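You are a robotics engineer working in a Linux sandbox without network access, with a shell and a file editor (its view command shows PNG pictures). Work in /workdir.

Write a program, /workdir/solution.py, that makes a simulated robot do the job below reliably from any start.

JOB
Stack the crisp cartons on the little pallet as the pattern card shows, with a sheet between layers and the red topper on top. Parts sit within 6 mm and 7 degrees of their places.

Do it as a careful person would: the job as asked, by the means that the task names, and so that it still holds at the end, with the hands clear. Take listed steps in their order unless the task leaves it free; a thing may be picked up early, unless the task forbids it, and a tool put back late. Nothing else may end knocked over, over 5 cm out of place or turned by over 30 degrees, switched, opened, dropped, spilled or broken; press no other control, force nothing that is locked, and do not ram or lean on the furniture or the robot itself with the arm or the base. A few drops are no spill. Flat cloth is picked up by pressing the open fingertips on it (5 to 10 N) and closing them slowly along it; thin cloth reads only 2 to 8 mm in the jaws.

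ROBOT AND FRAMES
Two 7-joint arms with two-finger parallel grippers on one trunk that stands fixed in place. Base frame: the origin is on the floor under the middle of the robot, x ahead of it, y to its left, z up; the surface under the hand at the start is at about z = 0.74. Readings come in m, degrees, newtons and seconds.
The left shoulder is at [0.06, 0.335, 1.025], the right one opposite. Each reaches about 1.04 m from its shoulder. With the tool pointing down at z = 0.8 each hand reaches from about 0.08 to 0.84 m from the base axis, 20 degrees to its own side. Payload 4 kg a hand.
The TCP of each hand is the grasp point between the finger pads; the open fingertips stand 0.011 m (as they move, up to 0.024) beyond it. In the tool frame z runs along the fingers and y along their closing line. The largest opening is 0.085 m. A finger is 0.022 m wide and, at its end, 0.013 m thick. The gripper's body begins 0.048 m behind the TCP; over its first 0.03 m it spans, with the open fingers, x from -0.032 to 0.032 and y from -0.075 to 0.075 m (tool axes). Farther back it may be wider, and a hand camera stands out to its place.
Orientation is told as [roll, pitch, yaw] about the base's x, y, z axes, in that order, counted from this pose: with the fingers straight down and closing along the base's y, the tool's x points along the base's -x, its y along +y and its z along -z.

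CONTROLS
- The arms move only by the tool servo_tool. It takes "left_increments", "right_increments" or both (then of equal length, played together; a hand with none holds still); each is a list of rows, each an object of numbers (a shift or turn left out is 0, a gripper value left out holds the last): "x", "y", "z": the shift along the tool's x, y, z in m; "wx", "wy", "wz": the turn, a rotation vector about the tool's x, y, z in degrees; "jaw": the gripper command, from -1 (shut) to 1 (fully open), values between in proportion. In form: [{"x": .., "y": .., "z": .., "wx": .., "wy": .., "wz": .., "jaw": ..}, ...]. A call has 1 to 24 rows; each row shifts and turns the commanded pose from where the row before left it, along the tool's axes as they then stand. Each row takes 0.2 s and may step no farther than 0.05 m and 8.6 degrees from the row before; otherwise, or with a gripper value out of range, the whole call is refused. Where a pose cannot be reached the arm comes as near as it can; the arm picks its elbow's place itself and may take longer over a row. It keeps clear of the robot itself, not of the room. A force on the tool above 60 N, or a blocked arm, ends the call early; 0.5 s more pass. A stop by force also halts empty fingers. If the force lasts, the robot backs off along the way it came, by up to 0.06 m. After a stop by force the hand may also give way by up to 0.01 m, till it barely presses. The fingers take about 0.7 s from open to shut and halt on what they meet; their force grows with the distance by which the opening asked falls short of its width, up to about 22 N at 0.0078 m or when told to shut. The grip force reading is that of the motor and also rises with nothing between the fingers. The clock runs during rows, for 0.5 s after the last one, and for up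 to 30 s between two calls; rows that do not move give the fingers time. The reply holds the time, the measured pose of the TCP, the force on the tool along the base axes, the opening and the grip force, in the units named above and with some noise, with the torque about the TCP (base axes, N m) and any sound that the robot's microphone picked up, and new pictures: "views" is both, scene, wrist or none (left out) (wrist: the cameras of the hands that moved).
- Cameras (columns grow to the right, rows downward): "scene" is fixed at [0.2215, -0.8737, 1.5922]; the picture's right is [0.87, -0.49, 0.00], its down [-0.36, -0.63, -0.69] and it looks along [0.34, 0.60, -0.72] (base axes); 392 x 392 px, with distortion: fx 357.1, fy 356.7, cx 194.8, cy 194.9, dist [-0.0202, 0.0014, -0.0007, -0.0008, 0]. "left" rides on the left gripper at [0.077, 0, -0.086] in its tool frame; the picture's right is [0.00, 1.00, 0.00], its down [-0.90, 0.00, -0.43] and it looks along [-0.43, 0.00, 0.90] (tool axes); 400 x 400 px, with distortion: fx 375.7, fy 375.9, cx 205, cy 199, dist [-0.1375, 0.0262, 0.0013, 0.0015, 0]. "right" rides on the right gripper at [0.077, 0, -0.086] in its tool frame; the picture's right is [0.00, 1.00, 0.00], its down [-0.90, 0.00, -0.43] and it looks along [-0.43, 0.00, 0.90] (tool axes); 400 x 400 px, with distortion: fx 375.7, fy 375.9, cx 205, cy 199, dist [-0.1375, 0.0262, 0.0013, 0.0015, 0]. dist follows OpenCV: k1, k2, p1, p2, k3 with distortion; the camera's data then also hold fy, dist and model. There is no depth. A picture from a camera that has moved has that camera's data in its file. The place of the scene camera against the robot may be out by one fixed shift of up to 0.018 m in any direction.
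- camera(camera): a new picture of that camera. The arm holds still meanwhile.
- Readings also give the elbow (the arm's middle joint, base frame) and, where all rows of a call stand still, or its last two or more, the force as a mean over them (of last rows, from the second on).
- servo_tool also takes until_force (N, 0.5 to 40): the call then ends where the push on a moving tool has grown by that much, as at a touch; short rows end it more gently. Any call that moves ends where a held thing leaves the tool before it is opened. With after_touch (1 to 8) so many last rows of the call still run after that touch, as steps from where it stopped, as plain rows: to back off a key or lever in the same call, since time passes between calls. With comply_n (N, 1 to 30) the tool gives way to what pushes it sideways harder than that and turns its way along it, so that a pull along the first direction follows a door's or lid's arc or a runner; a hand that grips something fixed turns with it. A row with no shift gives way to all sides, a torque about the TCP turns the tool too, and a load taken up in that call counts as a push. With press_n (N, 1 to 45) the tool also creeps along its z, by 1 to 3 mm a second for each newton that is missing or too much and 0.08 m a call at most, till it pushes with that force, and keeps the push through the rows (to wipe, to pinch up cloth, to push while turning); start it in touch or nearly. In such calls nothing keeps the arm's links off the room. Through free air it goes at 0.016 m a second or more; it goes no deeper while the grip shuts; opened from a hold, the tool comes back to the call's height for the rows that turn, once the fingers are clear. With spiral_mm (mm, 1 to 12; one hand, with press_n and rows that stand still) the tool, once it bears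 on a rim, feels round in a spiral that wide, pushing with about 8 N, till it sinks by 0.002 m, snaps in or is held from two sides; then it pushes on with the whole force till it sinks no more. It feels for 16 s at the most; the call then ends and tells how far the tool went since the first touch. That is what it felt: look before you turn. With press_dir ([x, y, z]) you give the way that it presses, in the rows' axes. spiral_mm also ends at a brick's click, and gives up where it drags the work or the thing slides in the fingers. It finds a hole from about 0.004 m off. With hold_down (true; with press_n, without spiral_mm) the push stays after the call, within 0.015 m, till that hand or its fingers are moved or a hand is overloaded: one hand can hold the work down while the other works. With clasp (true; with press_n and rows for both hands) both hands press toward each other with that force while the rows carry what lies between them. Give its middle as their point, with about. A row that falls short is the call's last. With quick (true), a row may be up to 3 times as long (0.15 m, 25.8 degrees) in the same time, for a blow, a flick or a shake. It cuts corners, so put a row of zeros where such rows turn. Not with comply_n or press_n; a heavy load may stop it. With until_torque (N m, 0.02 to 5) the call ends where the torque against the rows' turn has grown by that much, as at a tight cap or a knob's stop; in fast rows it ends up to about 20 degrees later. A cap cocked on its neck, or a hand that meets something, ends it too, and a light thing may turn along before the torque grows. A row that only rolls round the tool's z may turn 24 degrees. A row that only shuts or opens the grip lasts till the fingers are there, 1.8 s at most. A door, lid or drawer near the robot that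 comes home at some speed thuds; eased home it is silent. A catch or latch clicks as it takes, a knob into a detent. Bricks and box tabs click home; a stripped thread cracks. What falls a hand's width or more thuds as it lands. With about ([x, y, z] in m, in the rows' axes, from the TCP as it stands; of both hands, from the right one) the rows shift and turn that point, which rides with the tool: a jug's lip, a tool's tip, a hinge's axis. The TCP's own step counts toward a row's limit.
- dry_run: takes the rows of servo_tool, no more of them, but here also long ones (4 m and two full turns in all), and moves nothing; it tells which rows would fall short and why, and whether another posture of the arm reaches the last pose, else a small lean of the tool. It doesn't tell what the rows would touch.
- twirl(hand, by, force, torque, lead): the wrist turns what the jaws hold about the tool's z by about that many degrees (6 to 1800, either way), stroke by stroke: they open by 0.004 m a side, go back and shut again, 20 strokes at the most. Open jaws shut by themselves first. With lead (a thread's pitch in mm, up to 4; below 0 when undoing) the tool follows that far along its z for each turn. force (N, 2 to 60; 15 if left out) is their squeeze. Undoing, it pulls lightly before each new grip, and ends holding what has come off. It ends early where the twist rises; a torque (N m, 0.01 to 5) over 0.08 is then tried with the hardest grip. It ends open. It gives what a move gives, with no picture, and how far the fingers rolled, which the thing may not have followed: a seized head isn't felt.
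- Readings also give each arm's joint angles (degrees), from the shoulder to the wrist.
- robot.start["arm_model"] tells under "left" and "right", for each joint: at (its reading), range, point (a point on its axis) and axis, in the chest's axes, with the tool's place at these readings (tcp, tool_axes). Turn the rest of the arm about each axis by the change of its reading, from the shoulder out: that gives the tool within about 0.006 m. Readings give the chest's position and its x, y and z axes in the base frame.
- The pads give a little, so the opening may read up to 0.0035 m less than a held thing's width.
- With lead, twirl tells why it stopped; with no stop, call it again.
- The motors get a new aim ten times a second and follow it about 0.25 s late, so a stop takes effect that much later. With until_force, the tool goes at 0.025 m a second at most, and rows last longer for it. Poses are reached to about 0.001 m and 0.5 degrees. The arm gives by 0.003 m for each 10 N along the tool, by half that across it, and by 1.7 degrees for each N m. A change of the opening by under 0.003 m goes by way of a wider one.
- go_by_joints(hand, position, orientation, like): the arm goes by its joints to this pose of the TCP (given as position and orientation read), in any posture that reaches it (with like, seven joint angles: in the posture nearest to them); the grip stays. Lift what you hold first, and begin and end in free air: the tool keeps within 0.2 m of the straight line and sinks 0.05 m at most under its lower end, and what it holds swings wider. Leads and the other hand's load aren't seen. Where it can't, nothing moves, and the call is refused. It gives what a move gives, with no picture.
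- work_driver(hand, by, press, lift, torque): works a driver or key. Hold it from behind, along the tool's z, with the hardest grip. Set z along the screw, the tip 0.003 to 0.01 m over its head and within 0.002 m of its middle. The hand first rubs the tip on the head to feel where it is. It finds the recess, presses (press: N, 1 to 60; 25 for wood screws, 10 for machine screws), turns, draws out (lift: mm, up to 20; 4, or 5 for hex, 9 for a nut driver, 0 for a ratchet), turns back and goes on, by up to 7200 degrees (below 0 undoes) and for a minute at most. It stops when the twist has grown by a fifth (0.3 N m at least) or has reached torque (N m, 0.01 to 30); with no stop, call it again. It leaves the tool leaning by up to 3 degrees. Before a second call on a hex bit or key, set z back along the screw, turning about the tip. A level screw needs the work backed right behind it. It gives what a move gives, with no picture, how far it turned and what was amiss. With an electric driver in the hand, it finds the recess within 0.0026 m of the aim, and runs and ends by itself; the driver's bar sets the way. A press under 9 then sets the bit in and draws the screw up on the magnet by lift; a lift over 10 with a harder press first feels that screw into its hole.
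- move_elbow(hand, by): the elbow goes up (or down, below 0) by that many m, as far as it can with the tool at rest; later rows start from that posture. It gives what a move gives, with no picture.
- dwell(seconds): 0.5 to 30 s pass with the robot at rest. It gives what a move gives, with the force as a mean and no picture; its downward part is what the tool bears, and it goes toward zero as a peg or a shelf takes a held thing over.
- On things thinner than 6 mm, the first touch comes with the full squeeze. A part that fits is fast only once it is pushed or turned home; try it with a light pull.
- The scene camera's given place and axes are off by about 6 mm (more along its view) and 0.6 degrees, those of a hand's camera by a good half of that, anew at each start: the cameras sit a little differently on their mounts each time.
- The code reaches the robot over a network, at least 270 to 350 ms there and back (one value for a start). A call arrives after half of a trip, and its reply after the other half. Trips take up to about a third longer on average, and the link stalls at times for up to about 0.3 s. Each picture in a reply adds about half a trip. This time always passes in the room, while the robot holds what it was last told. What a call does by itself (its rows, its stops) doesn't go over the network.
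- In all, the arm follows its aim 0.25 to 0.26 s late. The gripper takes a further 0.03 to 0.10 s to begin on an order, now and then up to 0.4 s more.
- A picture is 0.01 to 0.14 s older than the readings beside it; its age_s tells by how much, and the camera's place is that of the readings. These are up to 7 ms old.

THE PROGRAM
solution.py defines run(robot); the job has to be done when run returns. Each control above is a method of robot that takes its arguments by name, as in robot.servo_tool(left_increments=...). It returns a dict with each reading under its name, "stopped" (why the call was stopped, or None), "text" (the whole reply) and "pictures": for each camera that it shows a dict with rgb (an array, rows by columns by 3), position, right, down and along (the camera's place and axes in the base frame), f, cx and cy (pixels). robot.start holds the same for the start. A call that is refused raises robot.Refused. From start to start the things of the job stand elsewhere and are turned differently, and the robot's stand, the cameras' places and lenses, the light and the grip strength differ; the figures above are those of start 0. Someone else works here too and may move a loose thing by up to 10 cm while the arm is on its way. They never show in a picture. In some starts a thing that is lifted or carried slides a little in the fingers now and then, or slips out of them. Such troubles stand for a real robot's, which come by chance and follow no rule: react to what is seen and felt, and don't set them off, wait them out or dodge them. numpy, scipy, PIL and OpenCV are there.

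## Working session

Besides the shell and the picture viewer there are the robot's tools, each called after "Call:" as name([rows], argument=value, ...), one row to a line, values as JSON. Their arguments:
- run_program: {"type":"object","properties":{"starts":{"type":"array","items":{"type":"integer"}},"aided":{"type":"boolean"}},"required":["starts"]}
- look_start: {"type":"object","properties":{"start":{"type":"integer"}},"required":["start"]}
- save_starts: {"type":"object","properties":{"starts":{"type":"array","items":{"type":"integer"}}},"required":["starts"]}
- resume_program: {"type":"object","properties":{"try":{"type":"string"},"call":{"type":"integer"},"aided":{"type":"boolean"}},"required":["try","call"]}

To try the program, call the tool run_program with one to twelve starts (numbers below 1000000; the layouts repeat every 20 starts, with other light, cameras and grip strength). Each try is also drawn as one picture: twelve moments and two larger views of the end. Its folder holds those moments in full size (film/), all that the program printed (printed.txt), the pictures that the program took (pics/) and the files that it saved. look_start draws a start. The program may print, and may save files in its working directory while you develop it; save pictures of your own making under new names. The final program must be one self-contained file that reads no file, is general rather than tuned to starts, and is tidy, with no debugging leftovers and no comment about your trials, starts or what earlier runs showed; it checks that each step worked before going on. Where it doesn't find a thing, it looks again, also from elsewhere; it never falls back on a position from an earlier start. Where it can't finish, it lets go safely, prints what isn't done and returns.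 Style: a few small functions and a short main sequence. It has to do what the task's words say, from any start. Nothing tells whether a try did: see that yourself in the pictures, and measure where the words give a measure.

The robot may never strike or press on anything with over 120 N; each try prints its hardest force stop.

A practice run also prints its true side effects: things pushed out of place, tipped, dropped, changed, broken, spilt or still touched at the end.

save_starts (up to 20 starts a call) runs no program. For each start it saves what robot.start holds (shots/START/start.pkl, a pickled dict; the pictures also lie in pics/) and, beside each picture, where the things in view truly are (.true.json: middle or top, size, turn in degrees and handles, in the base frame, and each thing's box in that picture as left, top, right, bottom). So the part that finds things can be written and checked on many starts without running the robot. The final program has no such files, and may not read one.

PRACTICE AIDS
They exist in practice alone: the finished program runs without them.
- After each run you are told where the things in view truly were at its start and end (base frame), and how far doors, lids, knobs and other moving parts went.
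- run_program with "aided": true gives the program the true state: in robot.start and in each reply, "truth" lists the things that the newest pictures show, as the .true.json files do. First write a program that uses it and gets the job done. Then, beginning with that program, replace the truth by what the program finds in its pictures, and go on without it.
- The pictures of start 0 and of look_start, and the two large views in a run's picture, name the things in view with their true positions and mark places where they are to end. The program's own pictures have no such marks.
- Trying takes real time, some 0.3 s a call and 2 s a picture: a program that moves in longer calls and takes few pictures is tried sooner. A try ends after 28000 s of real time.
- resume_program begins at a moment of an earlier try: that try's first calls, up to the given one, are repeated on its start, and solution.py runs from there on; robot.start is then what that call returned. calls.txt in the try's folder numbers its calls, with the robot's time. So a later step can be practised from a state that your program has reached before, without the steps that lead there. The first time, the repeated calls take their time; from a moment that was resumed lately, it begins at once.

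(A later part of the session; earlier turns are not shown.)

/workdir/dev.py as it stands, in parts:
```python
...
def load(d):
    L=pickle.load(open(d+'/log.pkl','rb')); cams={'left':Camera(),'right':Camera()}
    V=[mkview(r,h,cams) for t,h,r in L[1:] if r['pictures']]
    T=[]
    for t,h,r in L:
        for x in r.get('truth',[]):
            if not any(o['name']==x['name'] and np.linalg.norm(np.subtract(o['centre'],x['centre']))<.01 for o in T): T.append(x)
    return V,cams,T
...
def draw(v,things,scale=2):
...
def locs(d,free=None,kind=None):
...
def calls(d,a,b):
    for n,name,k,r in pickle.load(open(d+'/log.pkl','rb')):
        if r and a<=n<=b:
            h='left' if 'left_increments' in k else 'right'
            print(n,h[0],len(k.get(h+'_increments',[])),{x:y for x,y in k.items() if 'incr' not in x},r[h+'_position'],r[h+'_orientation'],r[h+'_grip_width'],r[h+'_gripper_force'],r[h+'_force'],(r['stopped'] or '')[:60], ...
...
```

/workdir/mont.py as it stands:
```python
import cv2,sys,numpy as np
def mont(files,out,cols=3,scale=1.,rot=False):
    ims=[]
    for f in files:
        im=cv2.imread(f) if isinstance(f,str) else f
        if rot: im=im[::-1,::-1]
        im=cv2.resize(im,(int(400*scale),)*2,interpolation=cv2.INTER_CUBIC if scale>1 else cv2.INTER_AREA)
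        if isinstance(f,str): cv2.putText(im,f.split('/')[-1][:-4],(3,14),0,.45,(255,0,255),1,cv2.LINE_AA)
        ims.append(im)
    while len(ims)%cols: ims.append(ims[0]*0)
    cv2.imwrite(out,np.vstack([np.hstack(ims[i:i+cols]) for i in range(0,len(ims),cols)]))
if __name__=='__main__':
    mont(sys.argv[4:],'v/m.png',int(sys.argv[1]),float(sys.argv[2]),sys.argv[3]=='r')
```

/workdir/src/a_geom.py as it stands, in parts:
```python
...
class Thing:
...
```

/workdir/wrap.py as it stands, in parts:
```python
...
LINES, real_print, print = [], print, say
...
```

Call:
run_program(starts=[508,513,515,517,519,520,523,530,552,578,584,591], aided=true)

```text
start 508: the program ran to its end; ended at 1309 s after 555 calls; force stops 0; side effects: none; picture: runs/013_start508/film.png
truly, at the start (base frame, m): orange crisp carton middle [0.292, 0.025, 0.773], turned -86.0 degrees; orange crisp carton middle [0.367, -0.341, 0.773], turned -84.0 degrees; orange crisp carton middle [0.457, 0.167, 0.773], turned -98.0 degrees; orange crisp carton middle [0.543, 0.018, 0.773], turned -88.0 degrees; tier sheet middle [0.515, -0.18, 0.825], turned -90.0 degrees; green crisp carton middle [0.273, 0.211, 0.773], turned -98.0 degrees; green crisp carton middle [0.459, 0.033, 0.773], turned 98.0 degrees; green crisp carton middle [0.27, -0.472, 0.773], turned -87.0 degrees; green crisp carton middle [0.556, 0.19, 0.773], turned -107.0 degrees; tier sheet middle [0.575, -0.14, 0.825], turned -90.0 degrees; blue crisp carton middle [0.369, 0.044, 0.773], turned -95.0 degrees; blue crisp carton middle [0.27, -0.326, 0.773], turned -98.0 degrees; blue crisp carton middle [0.367, 0.197, 0.773], turned -74.0 degrees; blue crisp carton middle [0.361, -0.501, 0.773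], turned -95.0 degrees; display topper middle [0.518, -0.429, 0.775], turned -88.0 degrees; pattern card middle [0.752, 0.15, 0.873], turned -84.0 degrees
truly, at the end (base frame, m): orange crisp carton middle [0.398, -0.215, 0.805], turned 0.0 degrees; orange crisp carton middle [0.343, -0.104, 0.805], turned 0.0 degrees; orange crisp carton middle [0.316, -0.186, 0.805], turned -90.0 degrees; orange crisp carton middle [0.426, -0.132, 0.805], turned -90.0 degrees; tier sheet middle [0.372, -0.162, 0.839], turned 180.0 degrees; green crisp carton middle [0.398, -0.104, 0.874], turned -180.0 degrees; green crisp carton middle [0.425, -0.187, 0.874], turned 90.0 degrees; green crisp carton middle [0.343, -0.215, 0.874], turned 0.0 degrees; green crisp carton middle [0.317, -0.131, 0.874], turned -90.0 degrees; tier sheet middle [0.372, -0.16, 0.908], turned 180.0 degrees; blue crisp carton middle [0.317, -0.189, 0.943], turned -90.0 degrees; blue crisp carton middle [0.343, -0.105, 0.943], turned 0.0 degrees; blue crisp carton middle [0.426, -0.132, 0.943], turned -90.0 degrees; blue crisp carton middle [0.397, -0.214, 0.943], turned 0.0 degrees; display topper middle [0.369, -0.162, 0.993], turned 91.0 degrees; blue taster pack middle [0.37, 0.88, 0.756], turned 1.0 degrees
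[486 1160s] Looking again: the topper part has slid far in the fingers
[554 1304s] The stack is complete.
[555 1309s] end, real 1791

start 513: the program ran to its end; ended at 1045 s after 439 calls; force stops 0; side effects: none; picture: runs/013_start513/film.png
truly, at the start (base frame, m): orange crisp carton middle [0.381, 0.097, 0.773], turned -97.0 degrees; orange crisp carton middle [0.471, -0.283, 0.773], turned -89.0 degrees; orange crisp carton middle [0.563, 0.217, 0.773], turned -94.0 degrees; orange crisp carton middle [0.629, 0.077, 0.773], turned -93.0 degrees; tier sheet middle [0.615, -0.13, 0.825], turned -90.0 degrees; green crisp carton middle [0.373, 0.256, 0.773], turned -84.0 degrees; green crisp carton middle [0.552, 0.069, 0.773], turned -89.0 degrees; green crisp carton middle [0.387, -0.392, 0.773], turned -93.0 degrees; green crisp carton middle [0.655, 0.209, 0.773], turned -93.0 degrees; tier sheet middle [0.675, -0.09, 0.825], turned -90.0 degrees; blue crisp carton middle [0.472, 0.098, 0.773], turned -82.0 degrees; blue crisp carton middle [0.374, -0.295, 0.773], turned -176.0 degrees; blue crisp carton middle [0.472, 0.253, 0.773], turned -88.0 degrees; blue crisp carton middle [0.483, -0.434, 0.773], turned -90.0 degrees; display topper middle [0.618, -0.343, 0.775], turned -88.0 degrees; display pallet middle [0.47, -0.11, 0.756], turned -90.0 degrees
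truly, at the end (base frame, m): orange crisp carton middle [0.441, -0.054, 0.805], turned 0.0 degrees; orange crisp carton middle [0.525, -0.082, 0.805], turned -90.0 degrees; orange crisp carton middle [0.415, -0.137, 0.805], turned -90.0 degrees; tier sheet middle [0.471, -0.11, 0.839], turned 180.0 degrees; green crisp carton middle [0.416, -0.081, 0.874], turned -90.0 degrees; green crisp carton middle [0.499, -0.054, 0.874], turned -180.0 degrees; green crisp carton middle [0.525, -0.138, 0.874], turned 90.0 degrees; green crisp carton middle [0.441, -0.164, 0.874], turned 0.0 degrees; tier sheet middle [0.584, -0.136, 0.85], turned -91.0 degrees; blue crisp carton middle [0.472, 0.098, 0.773], turned -82.0 degrees; blue crisp carton middle [0.472, 0.253, 0.773], turned -88.0 degrees; blue crisp carton middle [0.483, -0.434, 0.773], turned -90.0 degrees; display topper middle [0.618, -0.343, 0.775], turned -88.0 degrees
[126 318s] Looking again: the fingers landed on something at the orange part
[180 449s] Looking again: the orange part isn't where it was
[386 890s]   !! right None thud [0.6002, -0.1505, 1.0902] 0.0
[386 890s] Looking again: the sheet part left the fingers
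[438 1029s] Not done: development cap: {'sheet': 1}
[439 1045s] end, real 1426

start 515: the program ran to its end; ended at 1085 s after 481 calls; force stops 0; side effects: none; picture: runs/013_start515/film.png
truly, at the start (base frame, m): orange crisp carton middle [0.286, 0.046, 0.773], turned -101.0 degrees; orange crisp carton middle [0.353, -0.337, 0.773], turned -91.0 degrees; orange crisp carton middle [0.454, 0.16, 0.773], turned -98.0 degrees; orange crisp carton middle [0.545, 0.027, 0.773], turned -116.0 degrees; tier sheet middle [0.515, -0.18, 0.825], turned -90.0 degrees; green crisp carton middle [0.271, 0.191, 0.773], turned -96.0 degrees; green crisp carton middle [0.454, 0.017, 0.773], turned -92.0 degrees; green crisp carton middle [0.273, -0.483, 0.773], turned -55.0 degrees; green crisp carton middle [0.562, 0.184, 0.773], turned -93.0 degrees; tier sheet middle [0.575, -0.14, 0.825], turned -90.0 degrees; blue crisp carton middle [0.38, 0.016, 0.773], turned -92.0 degrees; blue crisp carton middle [0.271, -0.334, 0.773], turned 83.0 degrees; blue crisp carton middle [0.373, 0.167, 0.773], turned -96.0 degrees; blue crisp carton middle [0.373, -0.47, 0.773], turned -96.0 degrees; display topper middle [0.52, -0.42, 0.775], turned -88.0 degrees; display pallet middle [0.37, -0.16, 0.756], turned -90.0 degrees
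truly, at the end (base frame, m): orange crisp carton middle [0.316, -0.187, 0.805], turned -90.0 degrees; orange crisp carton middle [0.398, -0.215, 0.805], turned -180.0 degrees; orange crisp carton middle [0.345, -0.105, 0.805], turned 0.0 degrees; tier sheet middle [0.37, -0.162, 0.839], turned -180.0 degrees; green crisp carton middle [0.342, -0.215, 0.874], turned -180.0 degrees; green crisp carton middle [0.425, -0.187, 0.874], turned 91.0 degrees; green crisp carton middle [0.315, -0.132, 0.874], turned -90.0 degrees; tier sheet middle [0.372, -0.161, 0.908], turned -179.0 degrees; blue crisp carton middle [0.399, -0.216, 0.943], turned -180.0 degrees; blue crisp carton middle [0.425, -0.132, 0.943], turned 90.0 degrees; blue crisp carton middle [0.344, -0.106, 0.943], turned 1.0 degrees; blue crisp carton middle [0.316, -0.188, 0.943], turned 90.0 degrees; display topper middle [0.369, -0.16, 0.993], turned 90.0 degrees; leaflet middle [0.752, -0.473, 0.873], turned -83.0 degrees
[480 1080s] The stack is complete.
[481 1084s] end, real 1549

start 517: the program ran to its end; ended at 1159 s after 517 calls; force stops 0; side effects: none; picture: runs/013_start517/film.png
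truly, at the start (base frame, m): orange crisp carton middle [0.268, 0.032, 0.773], turned -96.0 degrees; orange crisp carton middle [0.381, -0.342, 0.773], turned -101.0 degrees; orange crisp carton middle [0.452, 0.191, 0.773], turned -97.0 degrees; orange crisp carton middle [0.551, 0.017, 0.773], turned 134.0 degrees; tier sheet middle [0.515, -0.18, 0.825], turned -90.0 degrees; green crisp carton middle [0.292, 0.16, 0.773], turned -77.0 degrees; green crisp carton middle [0.45, 0.02, 0.773], turned -86.0 degrees; green crisp carton middle [0.291, -0.5, 0.773], turned -96.0 degrees; green crisp carton middle [0.55, 0.144, 0.773], turned -86.0 degrees; tier sheet middle [0.575, -0.14, 0.825], turned -90.0 degrees; blue crisp carton middle [0.345, 0.03, 0.773], turned -93.0 degrees; blue crisp carton middle [0.301, -0.36, 0.773], turned -89.0 degrees; blue crisp carton middle [0.378, 0.172, 0.773], turned -90.0 degrees; blue crisp carton middle [0.376, -0.5, 0.773], turned -83.0 degrees; display topper middle [0.536, -0.397, 0.775], turned -93.0 degrees; display pallet middle [0.37, -0.16, 0.756], turned -90.0 degrees
truly, at the end (base frame, m): orange crisp carton middle [0.316, -0.188, 0.805], turned -90.0 degrees; orange crisp carton middle [0.343, -0.105, 0.805], turned 180.0 degrees; green crisp carton middle [0.343, -0.214, 0.874], turned -180.0 degrees; green crisp carton middle [0.315, -0.132, 0.874], turned -90.0 degrees; tier sheet middle [0.372, -0.161, 0.908], turned -180.0 degrees; blue crisp carton middle [0.316, -0.187, 0.943], turned -90.0 degrees; blue crisp carton middle [0.425, -0.132, 0.943], turned 90.0 degrees; blue crisp carton middle [0.344, -0.105, 0.943], turned 0.0 degrees; display topper middle [0.369, -0.159, 0.993], turned 90.0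 degrees; blue taster pack middle [0.37, 0.88, 0.756], turned 1.0 degrees
[346 797s] Looking again: the blue part isn't where it was
[516 1155s] The stack is complete.
[517 1159s] end, real 1658

start 519: the program ran to its end; ended at 1094 s after 488 calls; force stops 0; side effects: none; picture: runs/013_start519/film.png
truly, at the start (base frame, m): orange crisp carton middle [0.334, -0.068, 0.773], turned -59.0 degrees; orange crisp carton middle [0.416, -0.458, 0.773], turned -88.0 degrees; orange crisp carton middle [0.506, 0.067, 0.773], turned -111.0 degrees; orange crisp carton middle [0.612, -0.066, 0.773], turned -95.0 degrees; tier sheet middle [0.565, -0.28, 0.825], turned -90.0 degrees; green crisp carton middle [0.332, 0.076, 0.773], turned -92.0 degrees; green crisp carton middle [0.511, -0.068, 0.773], turned -102.0 degrees; green crisp carton middle [0.35, -0.609, 0.773], turned -96.0 degrees; green crisp carton middle [0.618, 0.071, 0.773], turned -91.0 degrees; tier sheet middle [0.625, -0.24, 0.825], turned -90.0 degrees; blue crisp carton middle [0.423, -0.07, 0.773], turned -89.0 degrees; blue crisp carton middle [0.317, -0.446, 0.773], turned -91.0 degrees; blue crisp carton middle [0.416, 0.12, 0.773], turned -91.0 degrees; blue crisp carton middle [0.432, -0.607, 0.773], turned -82.0 degrees; display topper middle [0.606, -0.544, 0.775], turned -92.0 degrees; display pallet middle [0.42, -0.26, 0.756], turned -90.0 degrees
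truly, at the end (base frame, m): orange crisp carton middle [0.364, -0.286, 0.805], turned 90.0 degrees; orange crisp carton middle [0.448, -0.313, 0.805], turned 0.0 degrees; tier sheet middle [0.42, -0.259, 0.839], turned 180.0 degrees; green crisp carton middle [0.393, -0.314, 0.874], turned 180.0 degrees; green crisp carton middle [0.475, -0.287, 0.874], turned -90.0 degrees; green crisp carton middle [0.365, -0.231, 0.874], turned -90.0 degrees; tier sheet middle [0.42, -0.26, 0.908], turned 180.0 degrees; blue crisp carton middle [0.392, -0.204, 0.943], turned 180.0 degrees; blue crisp carton middle [0.365, -0.287, 0.943], turned 90.0 degrees; blue crisp carton middle [0.475, -0.231, 0.943], turned -90.0 degrees; blue crisp carton middle [0.448, -0.314, 0.943], turned 0.0 degrees; display topper middle [0.419, -0.258, 0.993], turned -90.0 degrees
[73 209s] Looking again: the orange part wasn't gripped as meant
[487 1090s] The stack is complete.
[488 1094s] end, real 1565

start 520: the program ran to its end; ended at 1116 s after 507 calls; force stops 0; side effects: none; picture: runs/013_start520/film.png
truly, at the start (base frame, m): orange crisp carton middle [0.377, 0.033, 0.773], turned -95.0 degrees; orange crisp carton middle [0.486, -0.341, 0.773], turned -89.0 degrees; orange crisp carton middle [0.542, 0.16, 0.773], turned -88.0 degrees; orange crisp carton middle [0.683, 0.047, 0.773], turned -87.0 degrees; tier sheet middle [0.615, -0.18, 0.825], turned -90.0 degrees; green crisp carton middle [0.395, 0.206, 0.773], turned -101.0 degrees; green crisp carton middle [0.561, 0.021, 0.773], turned -85.0 degrees; green crisp carton middle [0.373, -0.51, 0.773], turned -92.0 degrees; green crisp carton middle [0.638, 0.196, 0.773], turned -89.0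 degrees; tier sheet middle [0.675, -0.14, 0.825], turned -90.0 degrees; blue crisp carton middle [0.466, 0.03, 0.773], turned -110.0 degrees; blue crisp carton middle [0.391, -0.324, 0.773], turned 116.0 degrees; blue crisp carton middle [0.473, 0.17, 0.773], turned -90.0 degrees; blue crisp carton middle [0.474, -0.504, 0.773], turned -91.0 degrees; display topper middle [0.633, -0.383, 0.775], turned -15.0 degrees; display pallet middle [0.47, -0.16, 0.756], turned -90.0 degrees
truly, at the end (base frame, m): orange crisp carton middle [0.524, -0.131, 0.805], turned -90.0 degrees; orange crisp carton middle [0.413, -0.188, 0.805], turned 90.0 degrees; orange crisp carton middle [0.497, -0.215, 0.805], turned 180.0 degrees; orange crisp carton middle [0.441, -0.106, 0.805], turned 180.0 degrees; tier sheet middle [0.469, -0.161, 0.839], turned -180.0 degrees; green crisp carton middle [0.497, -0.106, 0.874], turned -180.0 degrees; green crisp carton middle [0.523, -0.187, 0.874], turned -90.0 degrees; green crisp carton middle [0.442, -0.215, 0.874], turned 0.0 degrees; green crisp carton middle [0.414, -0.134, 0.874], turned -90.0 degrees; tier sheet middle [0.468, -0.161, 0.908], turned -180.0 degrees; blue crisp carton middle [0.496, -0.214, 0.943], turned 180.0 degrees; blue crisp carton middle [0.414, -0.187, 0.943], turned -90.0 degrees; blue crisp carton middle [0.524, -0.132, 0.943], turned -90.0 degrees; blue crisp carton middle [0.442, -0.105, 0.943], turned 0.0 degrees; display topper middle [0.469, -0.161, 0.993], turned 90.0 degrees; blue taster pack middle [0.47, 0.88, 0.756], turned 1.0 degrees
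[419 924s]   !! right stopped in row 7 (right hand): the held thing left the tool; the commanded pose is now the measured one None [0.4605, 0.0167, 1.
[419 924s] Looking again: the blue part left the fingers
[506 1111s] The stack is complete.
[507 1115s] end, real 1610

start 523: the program ran to its end; ended at 1065 s after 479 calls; force stops 0; side effects: none; picture: runs/013_start523/film.png
truly, at the start (base frame, m): orange crisp carton middle [0.326, -0.032, 0.773], turned -56.0 degrees; orange crisp carton middle [0.416, -0.4, 0.773], turned -82.0 degrees; orange crisp carton middle [0.496, 0.183, 0.773], turned -92.0 degrees; orange crisp carton middle [0.62, -0.018, 0.773], turned -83.0 degrees; tier sheet middle [0.565, -0.23, 0.825], turned -90.0 degrees; green crisp carton middle [0.343, 0.103, 0.773], turned -104.0 degrees; green crisp carton middle [0.511, 0.024, 0.773], turned -77.0 degrees; green crisp carton middle [0.347, -0.543, 0.773], turned -95.0 degrees; green crisp carton middle [0.611, 0.161, 0.773], turned -110.0 degrees; tier sheet middle [0.625, -0.19, 0.825], turned -90.0 degrees; blue crisp carton middle [0.427, -0.013, 0.773], turned -83.0 degrees; blue crisp carton middle [0.325, -0.386, 0.773], turned -86.0 degrees; blue crisp carton middle [0.425, 0.124, 0.773], turned -93.0 degrees; blue crisp carton middle [0.426, -0.579, 0.773], turned -84.0 degrees; display topper middle [0.563, -0.489, 0.775], turned -91.0 degrees; display pallet middle [0.42, -0.21, 0.756], turned -90.0 degrees
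truly, at the end (base frame, m): orange crisp carton middle [0.392, -0.155, 0.805], turned 0.0 degrees; orange crisp carton middle [0.365, -0.237, 0.805], turned 90.0 degrees; orange crisp carton middle [0.448, -0.264, 0.805], turned 1.0 degrees; orange crisp carton middle [0.475, -0.182, 0.805], turned -90.0 degrees; tier sheet middle [0.419, -0.21, 0.839], turned -180.0 degrees; green crisp carton middle [0.393, -0.264, 0.874], turned -179.0 degrees; green crisp carton middle [0.476, -0.236, 0.874], turned -90.0 degrees; green crisp carton middle [0.447, -0.153, 0.874], turned -180.0 degrees; green crisp carton middle [0.365, -0.181, 0.874], turned -89.0 degrees; tier sheet middle [0.418, -0.212, 0.908], turned -180.0 degrees; blue crisp carton middle [0.475, -0.181, 0.943], turned -90.0 degrees; blue crisp carton middle [0.365, -0.237, 0.943], turned 90.0 degrees; blue crisp carton middle [0.447, -0.264, 0.943], turned -180.0 degrees; blue crisp carton middle [0.392, -0.154, 0.943], turned 0.0 degrees; display topper middle [0.421, -0.21, 0.993], turned -90.0 degrees; blue taster pack middle [0.42, 0.83, 0.756], turned 1.0 degrees
[328 742s] Looking again: the blue part isn't where it was
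[478 1061s] The stack is complete.
[479 1065s] end, real 1554

start 530: the program ran to its end; ended at 1231 s after 545 calls; force stops 0; side effects: none; picture: runs/013_start530/film.png
truly, at the start (base frame, m): orange crisp carton middle [0.313, 0.043, 0.773], turned -93.0 degrees; orange crisp carton middle [0.415, -0.355, 0.773], turned -99.0 degrees; orange crisp carton middle [0.501, 0.174, 0.773], turned -91.0 degrees; orange crisp carton middle [0.618, 0.037, 0.773], turned -115.0 degrees; tier sheet middle [0.565, -0.18, 0.825], turned -90.0 degrees; green crisp carton middle [0.334, 0.2, 0.773], turned -74.0 degrees; green crisp carton middle [0.507, 0.026, 0.773], turned -82.0 degrees; green crisp carton middle [0.312, -0.51, 0.773], turned -90.0 degrees; green crisp carton middle [0.606, 0.183, 0.773], turned 79.0 degrees; tier sheet middle [0.625, -0.14, 0.825], turned -90.0 degrees; blue crisp carton middle [0.413, 0.027, 0.773], turned -88.0 degrees; blue crisp carton middle [0.321, -0.39, 0.773], turned -91.0 degrees; blue crisp carton middle [0.419, 0.163, 0.773], turned -94.0 degrees; blue crisp carton middle [0.428, -0.508, 0.773], turned -89.0 degrees; display topper middle [0.579, -0.433, 0.775], turned -89.0 degrees; display pallet middle [0.42, -0.16, 0.756], turned -90.0 degrees
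truly, at the end (base frame, m): orange crisp carton middle [0.449, -0.215, 0.805], turned 180.0 degrees; orange crisp carton middle [0.365, -0.187, 0.805], turned 91.0 degrees; orange crisp carton middle [0.475, -0.132, 0.805], turned -90.0 degrees; orange crisp carton middle [0.393, -0.105, 0.805], turned 0.0 degrees; tier sheet middle [0.421, -0.16, 0.839], turned -180.0 degrees; green crisp carton middle [0.392, -0.214, 0.874], turned 180.0 degrees; green crisp carton middle [0.475, -0.188, 0.874], turned -90.0 degrees; green crisp carton middle [0.447, -0.106, 0.874], turned 0.0 degrees; green crisp carton middle [0.364, -0.131, 0.874], turned 90.0 degrees; tier sheet middle [0.418, -0.161, 0.908], turned -180.0 degrees; blue crisp carton middle [0.364, -0.187, 0.943], turned -90.0 degrees; blue crisp carton middle [0.391, -0.105, 0.943], turned 0.0 degrees; blue crisp carton middle [0.475, -0.133, 0.943], turned 90.0 degrees; display topper middle [0.42, -0.159, 0.993], turned 90.0 degrees
[372 846s] Looking again: the blue part isn't where it was
[486 1090s] Looking again: the blue part isn't where it was
[544 1226s] The stack is complete.
[545 1230s] end, real 1708

start 552: the program ran to its end; ended at 1138 s after 516 calls; force stops 0; side effects: none; picture: runs/013_start552/film.png
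truly, at the start (base frame, m): orange crisp carton middle [0.282, 0.028, 0.773], turned -72.0 degrees; orange crisp carton middle [0.378, -0.361, 0.773], turned -83.0 degrees; orange crisp carton middle [0.44, 0.189, 0.773], turned -91.0 degrees; orange crisp carton middle [0.577, 0.043, 0.773], turned 20.0 degrees; tier sheet middle [0.515, -0.18, 0.825], turned -90.0 degrees; green crisp carton middle [0.27, 0.171, 0.773], turned -85.0 degrees; green crisp carton middle [0.462, 0.004, 0.773], turned -72.0 degrees; green crisp carton middle [0.289, -0.506, 0.773], turned -75.0 degrees; green crisp carton middle [0.568, 0.148, 0.773], turned 7.0 degrees; tier sheet middle [0.575, -0.14, 0.825], turned -90.0 degrees; blue crisp carton middle [0.371, 0.035, 0.773], turned -83.0 degrees; blue crisp carton middle [0.274, -0.361, 0.773], turned -100.0 degrees; blue crisp carton middle [0.36, 0.202, 0.773], turned -101.0 degrees; blue crisp carton middle [0.378, -0.496, 0.773], turned -94.0 degrees; display topper middle [0.543, -0.412, 0.775], turned -122.0 degrees; display pallet middle [0.37, -0.16, 0.756], turned -90.0 degrees
truly, at the end (base frame, m): orange crisp carton middle [0.342, -0.105, 0.805], turned 0.0 degrees; orange crisp carton middle [0.314, -0.189, 0.805], turned -90.0 degrees; green crisp carton middle [0.343, -0.216, 0.874], turned 0.0 degrees; green crisp carton middle [0.315, -0.133, 0.874], turned -89.0 degrees; tier sheet middle [0.371, -0.163, 0.908], turned -179.0 degrees; blue crisp carton middle [0.343, -0.107, 0.943], turned 0.0 degrees; blue crisp carton middle [0.424, -0.134, 0.943], turned -90.0 degrees; display topper middle [0.368, -0.162, 0.993], turned -90.0 degrees; leaflet middle [0.787, -0.557, 0.873], turned -90.0 degrees
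[515 1133s] The stack is complete.
[516 1138s] end, real 1672

start 578: the program ran to its end; ended at 1041 s after 471 calls; force stops 0; side effects: none; picture: runs/013_start578/film.png
truly, at the start (base frame, m): orange crisp carton middle [0.397, 0.039, 0.773], turned -92.0 degrees; orange crisp carton middle [0.485, -0.346, 0.773], turned -94.0 degrees; orange crisp carton middle [0.556, 0.196, 0.773], turned -93.0 degrees; orange crisp carton middle [0.667, 0.031, 0.773], turned -88.0 degrees; tier sheet middle [0.615, -0.18, 0.825], turned -90.0 degrees; green crisp carton middle [0.375, 0.213, 0.773], turned -96.0 degrees; green crisp carton middle [0.57, 0.017, 0.773], turned -109.0 degrees; green crisp carton middle [0.403, -0.54, 0.773], turned -95.0 degrees; green crisp carton middle [0.629, 0.154, 0.773], turned -94.0 degrees; tier sheet middle [0.675, -0.14, 0.825], turned -90.0 degrees; blue crisp carton middle [0.475, 0.018, 0.773], turned -96.0 degrees; blue crisp carton middle [0.396, -0.326, 0.773], turned -70.0 degrees; blue crisp carton middle [0.459, 0.195, 0.773], turned -102.0 degrees; blue crisp carton middle [0.486, -0.477, 0.773], turned -90.0 degrees; display topper middle [0.619, -0.408, 0.775], turned -87.0 degrees; display pallet middle [0.47, -0.16, 0.756], turned -90.0 degrees
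truly, at the end (base frame, m): orange crisp carton middle [0.524, -0.132, 0.805], turned -90.0 degrees; orange crisp carton middle [0.416, -0.187, 0.805], turned -90.0 degrees; orange crisp carton middle [0.443, -0.105, 0.805], turned -180.0 degrees; tier sheet middle [0.467, -0.161, 0.839], turned -179.0 degrees; green crisp carton middle [0.443, -0.215, 0.874], turned -180.0 degrees; green crisp carton middle [0.497, -0.105, 0.874], turned 0.0 degrees; green crisp carton middle [0.416, -0.133, 0.874], turned -90.0 degrees; tier sheet middle [0.469, -0.162, 0.908], turned -180.0 degrees; blue crisp carton middle [0.416, -0.187, 0.943], turned -90.0 degrees; blue crisp carton middle [0.497, -0.215, 0.943], turned 0.0 degrees; blue crisp carton middle [0.443, -0.106, 0.943], turned 0.0 degrees; blue crisp carton middle [0.524, -0.132, 0.943], turned 90.0 degrees; display topper middle [0.472, -0.158, 0.993], turned 90.0 degrees
[470 1036s] The stack is complete.
[471 1040s] end, real 1492

start 584: the program ran to its end; ended at 1247 s after 534 calls; force stops 0; side effects: none; picture: runs/013_start584/film.png
truly, at the start (base frame, m): orange crisp carton middle [0.299, 0.028, 0.773], turned -89.0 degrees; orange crisp carton middle [0.378, -0.357, 0.773], turned -78.0 degrees; orange crisp carton middle [0.454, 0.161, 0.773], turned -73.0 degrees; orange crisp carton middle [0.564, 0.025, 0.773], turned -82.0 degrees; tier sheet middle [0.515, -0.18, 0.825], turned -90.0 degrees; green crisp carton middle [0.279, 0.202, 0.773], turned -88.0 degrees; green crisp carton middle [0.48, 0.017, 0.773], turned -92.0 degrees; green crisp carton middle [0.286, -0.504, 0.773], turned -102.0 degrees; green crisp carton middle [0.567, 0.205, 0.773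], turned -73.0 degrees; tier sheet middle [0.575, -0.14, 0.825], turned -90.0 degrees; blue crisp carton middle [0.385, 0.014, 0.773], turned -85.0 degrees; blue crisp carton middle [0.282, -0.352, 0.773], turned -72.0 degrees; blue crisp carton middle [0.366, 0.206, 0.773], turned -81.0 degrees; blue crisp carton middle [0.378, -0.485, 0.773], turned -88.0 degrees; display topper middle [0.529, -0.465, 0.775], turned -95.0 degrees; display pallet middle [0.37, -0.16, 0.756], turned -90.0 degrees
truly, at the end (base frame, m): orange crisp carton middle [0.398, -0.214, 0.805], turned 180.0 degrees; orange crisp carton middle [0.424, -0.133, 0.805], turned -90.0 degrees; orange crisp carton middle [0.343, -0.105, 0.805], turned 180.0 degrees; tier sheet middle [0.37, -0.161, 0.839], turned 180.0 degrees; green crisp carton middle [0.397, -0.105, 0.874], turned 180.0 degrees; green crisp carton middle [0.424, -0.187, 0.874], turned -90.0 degrees; green crisp carton middle [0.314, -0.133, 0.874], turned -90.0 degrees; tier sheet middle [0.368, -0.16, 0.908], turned -180.0 degrees; blue crisp carton middle [0.424, -0.132, 0.943], turned -90.0 degrees; blue crisp carton middle [0.314, -0.189, 0.943], turned -90.0 degrees; blue crisp carton middle [0.342, -0.105, 0.943], turned 0.0 degrees; display topper middle [0.369, -0.16, 0.993], turned 90.0 degrees; blue taster pack middle [0.37, 0.88, 0.756], turned 1.0 degrees; leaflet middle [0.76, -0.455, 0.873], turned -89.0 degrees
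[440 1019s] Looking again: the topper part has slid far in the fingers
[479 1112s] Looking again: the topper part wasn't gripped as meant
[533 1242s] The stack is complete.
[534 1247s] end, real 1743

start 591: the program ran to its end; ended at 1045 s after 459 calls; force stops 0; side effects: none; picture: runs/013_start591/film.png
truly, at the start (base frame, m): orange crisp carton middle [0.386, 0.014, 0.773], turned -108.0 degrees; orange crisp carton middle [0.472, -0.353, 0.773], turned -106.0 degrees; orange crisp carton middle [0.558, 0.177, 0.773], turned -84.0 degrees; orange crisp carton middle [0.644, 0.023, 0.773], turned -101.0 degrees; tier sheet middle [0.615, -0.18, 0.825], turned -90.0 degrees; green crisp carton middle [0.384, 0.16, 0.773], turned -86.0 degrees; green crisp carton middle [0.563, 0.037, 0.773], turned -96.0 degrees; green crisp carton middle [0.4, -0.543, 0.773], turned -94.0 degrees; green crisp carton middle [0.674, 0.157, 0.773], turned -88.0 degrees; tier sheet middle [0.675, -0.14, 0.825], turned -90.0 degrees; blue crisp carton middle [0.476, 0.018, 0.773], turned -98.0 degrees; blue crisp carton middle [0.379, -0.334, 0.773], turned -93.0 degrees; blue crisp carton middle [0.477, 0.189, 0.773], turned -79.0 degrees; blue crisp carton middle [0.477, -0.536, 0.773], turned -91.0 degrees; display topper middle [0.627, -0.396, 0.775], turned -85.0 degrees; display pallet middle [0.47, -0.16, 0.756], turned -90.0 degrees
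truly, at the end (base frame, m): orange crisp carton middle [0.498, -0.214, 0.805], turned -180.0 degrees; orange crisp carton middle [0.415, -0.188, 0.805], turned -90.0 degrees; orange crisp carton middle [0.441, -0.105, 0.805], turned 0.0 degrees; tier sheet middle [0.471, -0.162, 0.839], turned 180.0 degrees; green crisp carton middle [0.443, -0.214, 0.874], turned 179.0 degrees; green crisp carton middle [0.525, -0.186, 0.874], turned -90.0 degrees; green crisp carton middle [0.415, -0.132, 0.874], turned -90.0 degrees; tier sheet middle [0.468, -0.159, 0.908], turned 180.0 degrees; blue crisp carton middle [0.525, -0.132, 0.943], turned -90.0 degrees; blue crisp carton middle [0.497, -0.215, 0.943], turned 0.0 degrees; blue crisp carton middle [0.441, -0.104, 0.943], turned 0.0 degrees; blue crisp carton middle [0.415, -0.188, 0.943], turned 90.0 degrees; display topper middle [0.47, -0.159, 0.993], turned 90.0 degrees
[458 1040s] The stack is complete.
[459 1044s] end, real 1507
```

View /workdir/runs/013_start513/film.png

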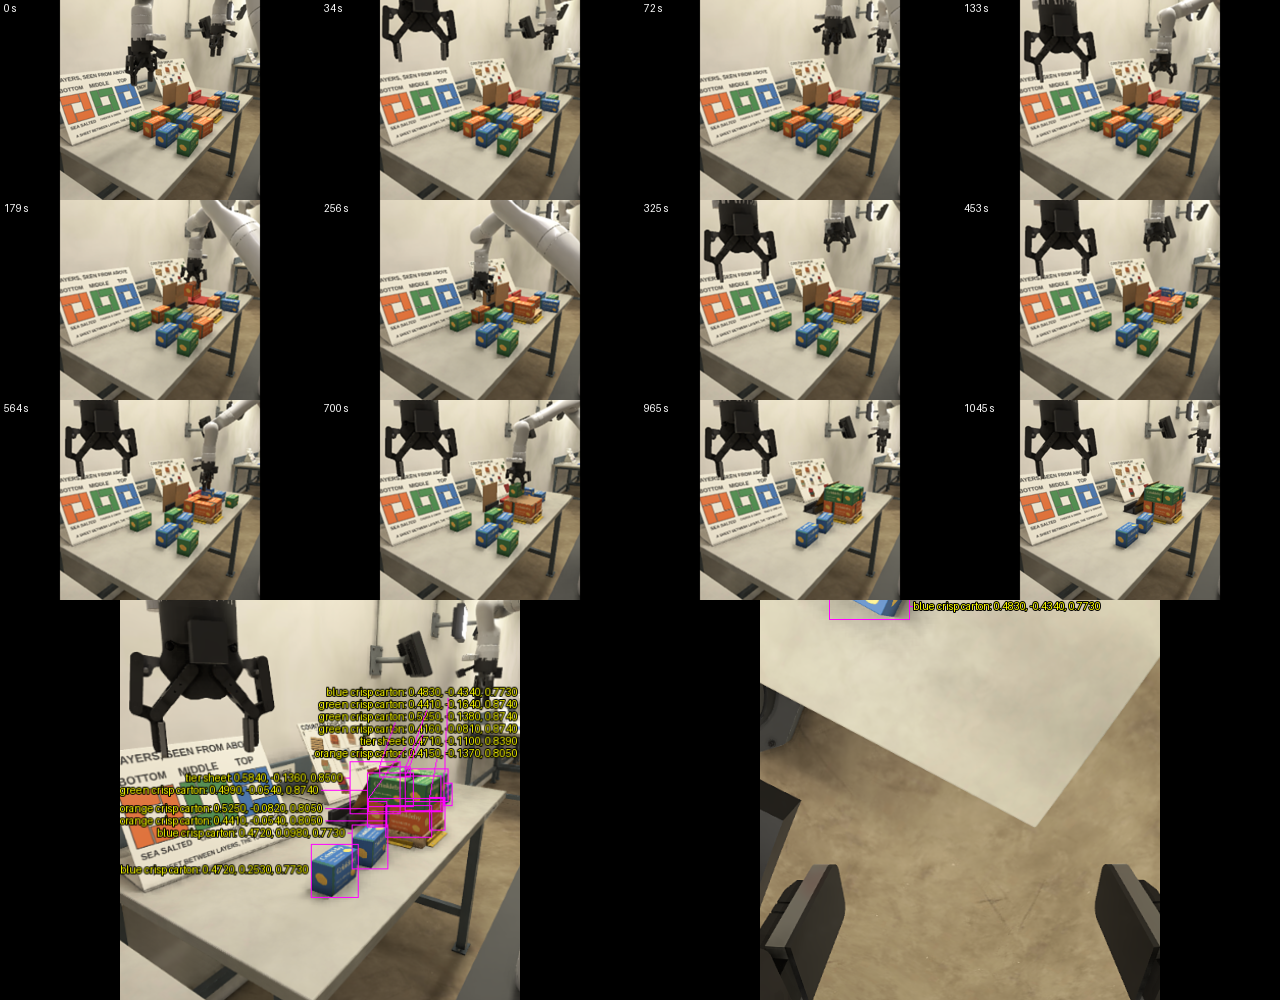

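```bash
cd /workdir; for s in 508 584; do echo == $s; grep -A30 "pick topper" runs/013_start$s/full.txt | grep -v update | cut -c1-170 | head -32; done; python3 -c "
from dev import *
calls('runs/013_start513',382,388); calls('runs/012_start286',146,150)"; grep -c joints runs/013*/full.txt; grep -h " joints" runs/013*/full.txt | grep -v "by joints" | head
```

```text
== 508
[462 1107s] pick topper right cost 0.0 [ 518.9 -429.   740. ] -> [ 370.7 -159.9  957.5] grip 0.0 [0. 0. 0.] 0.05
[464 1113s]    locate topper resting 0.96 moved [0.5 0.1 0. ] [ 0.  0. -0.] err [0.8 0.6 0.5 0.5 0. ]
[470 1122s]    locate topper gripped 1.00 moved [ 0.6 -1.   0.2] [ 0.  -0.1 -0. ] err [ 0.6  0.9 -0.3  0.4  0. ]
[470 1122s]    sits topper True err [-0.4  0.4 -0.5  0.4  0. ]
[470 1122s]    held 0.0138 22.9
[473 1132s]    locate topper gripped 1.00 moved [-1.2  1.9  0.7] [0.  0.1 0. ] err [ 1.1 -0.4  0.9  0.4  0. ]
[477 1138s]    locate topper gripped 0.40 moved [ 5.3  1.  15.5] [-0.  -4.9  0. ] err [ 0.4 -3.  16.6  0.4  0. ]
[486 1160s] Looking again: the topper part has slid far in the fingers
[512 1228s] pick topper right cost 0.0 [ 520.4 -428.9  740. ] -> [ 370.7 -159.9  957.5] grip 0.0 [0. 0. 0.] 0.05
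[515 1239s]    locate topper resting 0.98 moved [ 0.3 -0.2  0. ] [0.  0.  0.2] err [ 0.7  0.4  0.5 -0.3  0. ]
[523 1250s]    locate topper gripped 1.00 moved [ 0.5 -0.8  0.2] [ 0.  -0.1 -0. ] err [ 0.2  1.1 -0.3  0.7  0. ]
[523 1250s]    sits topper True err [-0.6  0.6 -0.5  0.7  0. ]
[523 1250s]    held 0.0142 23.1
[526 1259s]    locate topper gripped 0.60 moved [-5.4  0.4 12.4] [-0.   1.9 -0. ] err [-0.5  3.  13.   0.3  0. ]
[533 1269s]    locate topper gripped 0.60 moved [ 0.3  0.5 -0.4] [-0.  -0.1 -0. ] err [ 0.2  3.7 12.5  0.3  2. ]
[537 1275s]    locate topper gripped 1.00 moved [  2.5   1.5 -11.2] [-0.   1.5 -0. ] err [ 0.7 -0.9  0.6  0.   2. ]
[541 1280s]    locate topper gripped 1.00 moved [-0.8  1.4 -0.3] [-0.   0.7 -0. ] err [ 1.1 -0.1  0.4  0.3  1. ]
[550 1293s]    locate topper resting 0.99 moved [ 2.3 -0.9  0. ] [0.  0.  0.4] err [ 0.8 -0.2  0.  -0.3  0. ]
[554 1304s]    locate topper resting 0.94 moved [-0.4  0.3  0. ] [ 0.   0.  -0.1] err [ 1.2  0.2  0.  -0.4  0. ]
[554 1304s] LEVEL done topper [array([ 1.2,  0.2,  0. , -0.4,  0. ])] real 1788
[554 1304s] The stack is complete.
== 584
[419 973s] pick topper right cost 0.0 [ 527.7 -465.8  740. ] -> [ 369.2 -159.9  957.5] grip 0.0 [0. 0. 0.] 0.05
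[421 979s]    locate topper resting 0.95 moved [0.4 0.3 0. ] [ 0.   0.  -0.1] err [-1.6 -0.4  0.5 -0.1  0. ]
[429 990s]    locate topper gripped 0.88 moved [ 2.6  1.2 -1. ] [-0.  -1.6  0. ] err [-1.   1.3 -1.6 -0.1  0. ]
[429 990s]    sits topper True err [ 0.1 -0.4 -0.5 -0.1  0. ]
[429 990s]    held 0.0139 22.4
[432 1000s]    locate topper gripped 0.46 moved [0.3 1.  6.3] [0.  0.1 0. ] err [ 2.2 -0.9  5.3 -0.1  0. ]
[440 1019s] Looking again: the topper part has slid far in the fingers
[467 1087s] pick topper right cost 0.0 [ 527.6 -465.1  740. ] -> [ 369.2 -159.9  957.5] grip 0.0 [0. 0. 0.] 0.05
[470 1098s]    locate topper resting 0.93 moved [0.7 0.2 0. ] [ 0.   0.  -0.1] err [-1.6  0.7  0.5 -0.3  0. ]
[479 1112s] Looking again: the topper part wasn't gripped as meant
[506 1181s] pick topper right cost 0.0 [ 545.7 -549.5  740. ] -> [ 369.2 -159.9  957.5] grip 0.0 [0. 0. 0.] 0.05
[509 1196s]    locate topper resting 0.96 moved [ 0.6 -0.3  0. ] [ 0.  0. -0.] err [-0.9  0.   0.5  0.2  0. ]
[514 1204s]    locate topper gripped 0.93 moved [ 1.4  1.  -0.7] [ 0. -1. -0.] err [-0.8  0.8 -1.2  0.1  0. ]
[514 1204s]    sits topper True err [ 0.2  0.  -0.5  0.1  0. ]
[514 1204s]    held 0.0141 22.5
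[517 1214s]    locate topper gripped 1.00 moved [ 1.7 -1.7 -2.2] [-0.  -0.6  0. ] err [-0.4 -1.6  1.  -0.3  0. ]
[523 1222s]    locate topper gripped 1.00 moved [-0.6 -1.9  0.1] [-0.   0.5  0. ] err [-0.4 -1.2  1.5  0.2  1. ]
[529 1232s]    locate topper resting 0.92 moved [ 0.5 -1.3  0. ] [0.  0.  0.1] err [-1.2 -0.4  0.  -0.   0. ]
[533 1242s]    locate topper resting 0.93 moved [-0.  -0.1  0. ] [0. 0. 0.] err [-1.3 -0.4  0.  -0.   0. ]
[533 1242s] LEVEL done topper [array([-1.3, -0.4,  0. , -0. ,  0. ])] real 1740
[533 1242s] The stack is complete.
382 r 1 {} [0.6743, -0.0892, 0.9357] [-0.2, 0.3, -89.8] 0.0299 0.1 [-0.1, 0.1, -0.3]  
383 r 1 {'until_force': 4} [0.6745, -0.0883, 0.8971] [0.0, -0.2, -89.8] 0.0299 0.1 [-0.1, -0.4, 0.0]  
384 r 2 {} [0.6745, -0.0882, 0.8975] [0.0, -0.2, -89.8] 0.0026 20.7 [0.1, -0.3, -0.4]  
385 r 2 {'views': 'wrist'} [0.6745, -0.0882, 0.8975] [0.0, -0.2, -89.8] 0.0026 20.4 [-0.5, -0.5, 0.4]  
386 r 7 {} [0.6002, -0.1505, 1.0902] [0.1, -0.1, -90.2] 0.0 20.1 [-0.1, 1.1, -0.2]  thud
387 r 2 {} [0.6001, -0.1506, 1.0903] [0.2, -0.1, -90.4] 0.0853 0.1 [0.2, -0.2, 1.1]  
388 r 3 {} [0.5499, -0.1512, 1.1006] [0.0, 0.1, -89.9] 0.0853 0.2 [0.4, -0.5, 0.0]  
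146 r 1 {'until_force': 4} [0.5644, -0.2295, 0.8973] [0.1, 0.1, -90.0] 0.0299 0.1 [-0.2, -0.5, -0.3]  
147 r 2 {} [0.5646, -0.2299, 0.8979] [0.0, -0.2, -90.1] 0.0031 19.8 [0.0, -0.2, -0.2]  
148 r 2 {'views': 'wrist'} [0.5646, -0.2299, 0.8978] [0.0, -0.2, -90.1] 0.0031 19.6 [0.1, -0.4, -1.0]  
149 r 6 {} [0.5518, -0.2463, 1.0674] [0.5, 0.0, -90.2] 0.0001 20.3 [-0.4, -0.9, 1.4] stopped in row 6 (right hand): the held thing left the tool; 
150 r 2 {} [0.5519, -0.2456, 1.0659] [0.4, 0.0, -90.1] 0.0852 0.2 [-0.1, 0.4, 0.8]  
runs/013_start508/full.txt:4
runs/013_start513/full.txt:2
runs/013_start515/full.txt:4
runs/013_start517/full.txt:2
runs/013_start519/full.txt:2
runs/013_start520/full.txt:3
runs/013_start523/full.txt:2
runs/013_start530/full.txt:2
runs/013_start552/full.txt:3
runs/013_start578/full.txt:3
runs/013_start584/full.txt:3
runs/013_start591/full.txt:2
[419 1021s]   joints right [6.1, -2.2, -21.9, 101.2, -0.7, 80.7, 62.1] [0.3148, -0.1872, 1.0856]
[405 931s]   joints right [-27.8, -0.7, -45.7, 99.7, -0.4, 80.7, 40.8] [0.3421, -0.2311, 1.0859]
[424 965s]   joints right [1.1, -1.8, -25.8, 99.5, -0.8, 82.0, 63.2] [0.3193, -0.1895, 1.0925]
[378 889s]   joints right [-7.0, -2.2, -34.6, 100.3, -1.0, 81.4, 62.3] [0.3136, -0.1864, 1.0887]
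```

```bash
cd /workdir && cat > t19.py <<'EOF'
from dev import *
ims=[]
for d in ('runs/013_start508','runs/013_start584'):
    for n,k,V in locs(d,'gripped','topper'):
        if n in (470,477,526,533,429,432): ims.append(draw(V[0],[Thing('topper',k['before'])],1))
L=pickle.load(open('runs/013_start513/log.pkl','rb'))
P=[r for n,name,k,r in L if r and r.get('pictures') and n>386]
for i in (0,1,3,5,7,9): ims.append(list(P[i]['pictures'].values())[0]['rgb'][...,::-1].copy())
print([t for t in P[0]['truth'] if 'sheet' in t['name']])
mont(ims,'v/m.png',4,0.9)
EOF
python3 t19.py
```

```text
[{'name': 'tier sheet', 'centre': [0.471, -0.11, 0.839], 'size': [0.158, 0.158, 0.003], 'yaw': 180.0, 'tilt': 0, 'foot_top_z': [0.838, 0.841]}, {'name': 'tier sheet', 'centre': [0.584, -0.136, 0.85], 'size': [0.158, 0.158, 0.003], 'yaw': -91.0, 'tilt': 119, 'foot_top_z': [0.78, 0.92]}]
```

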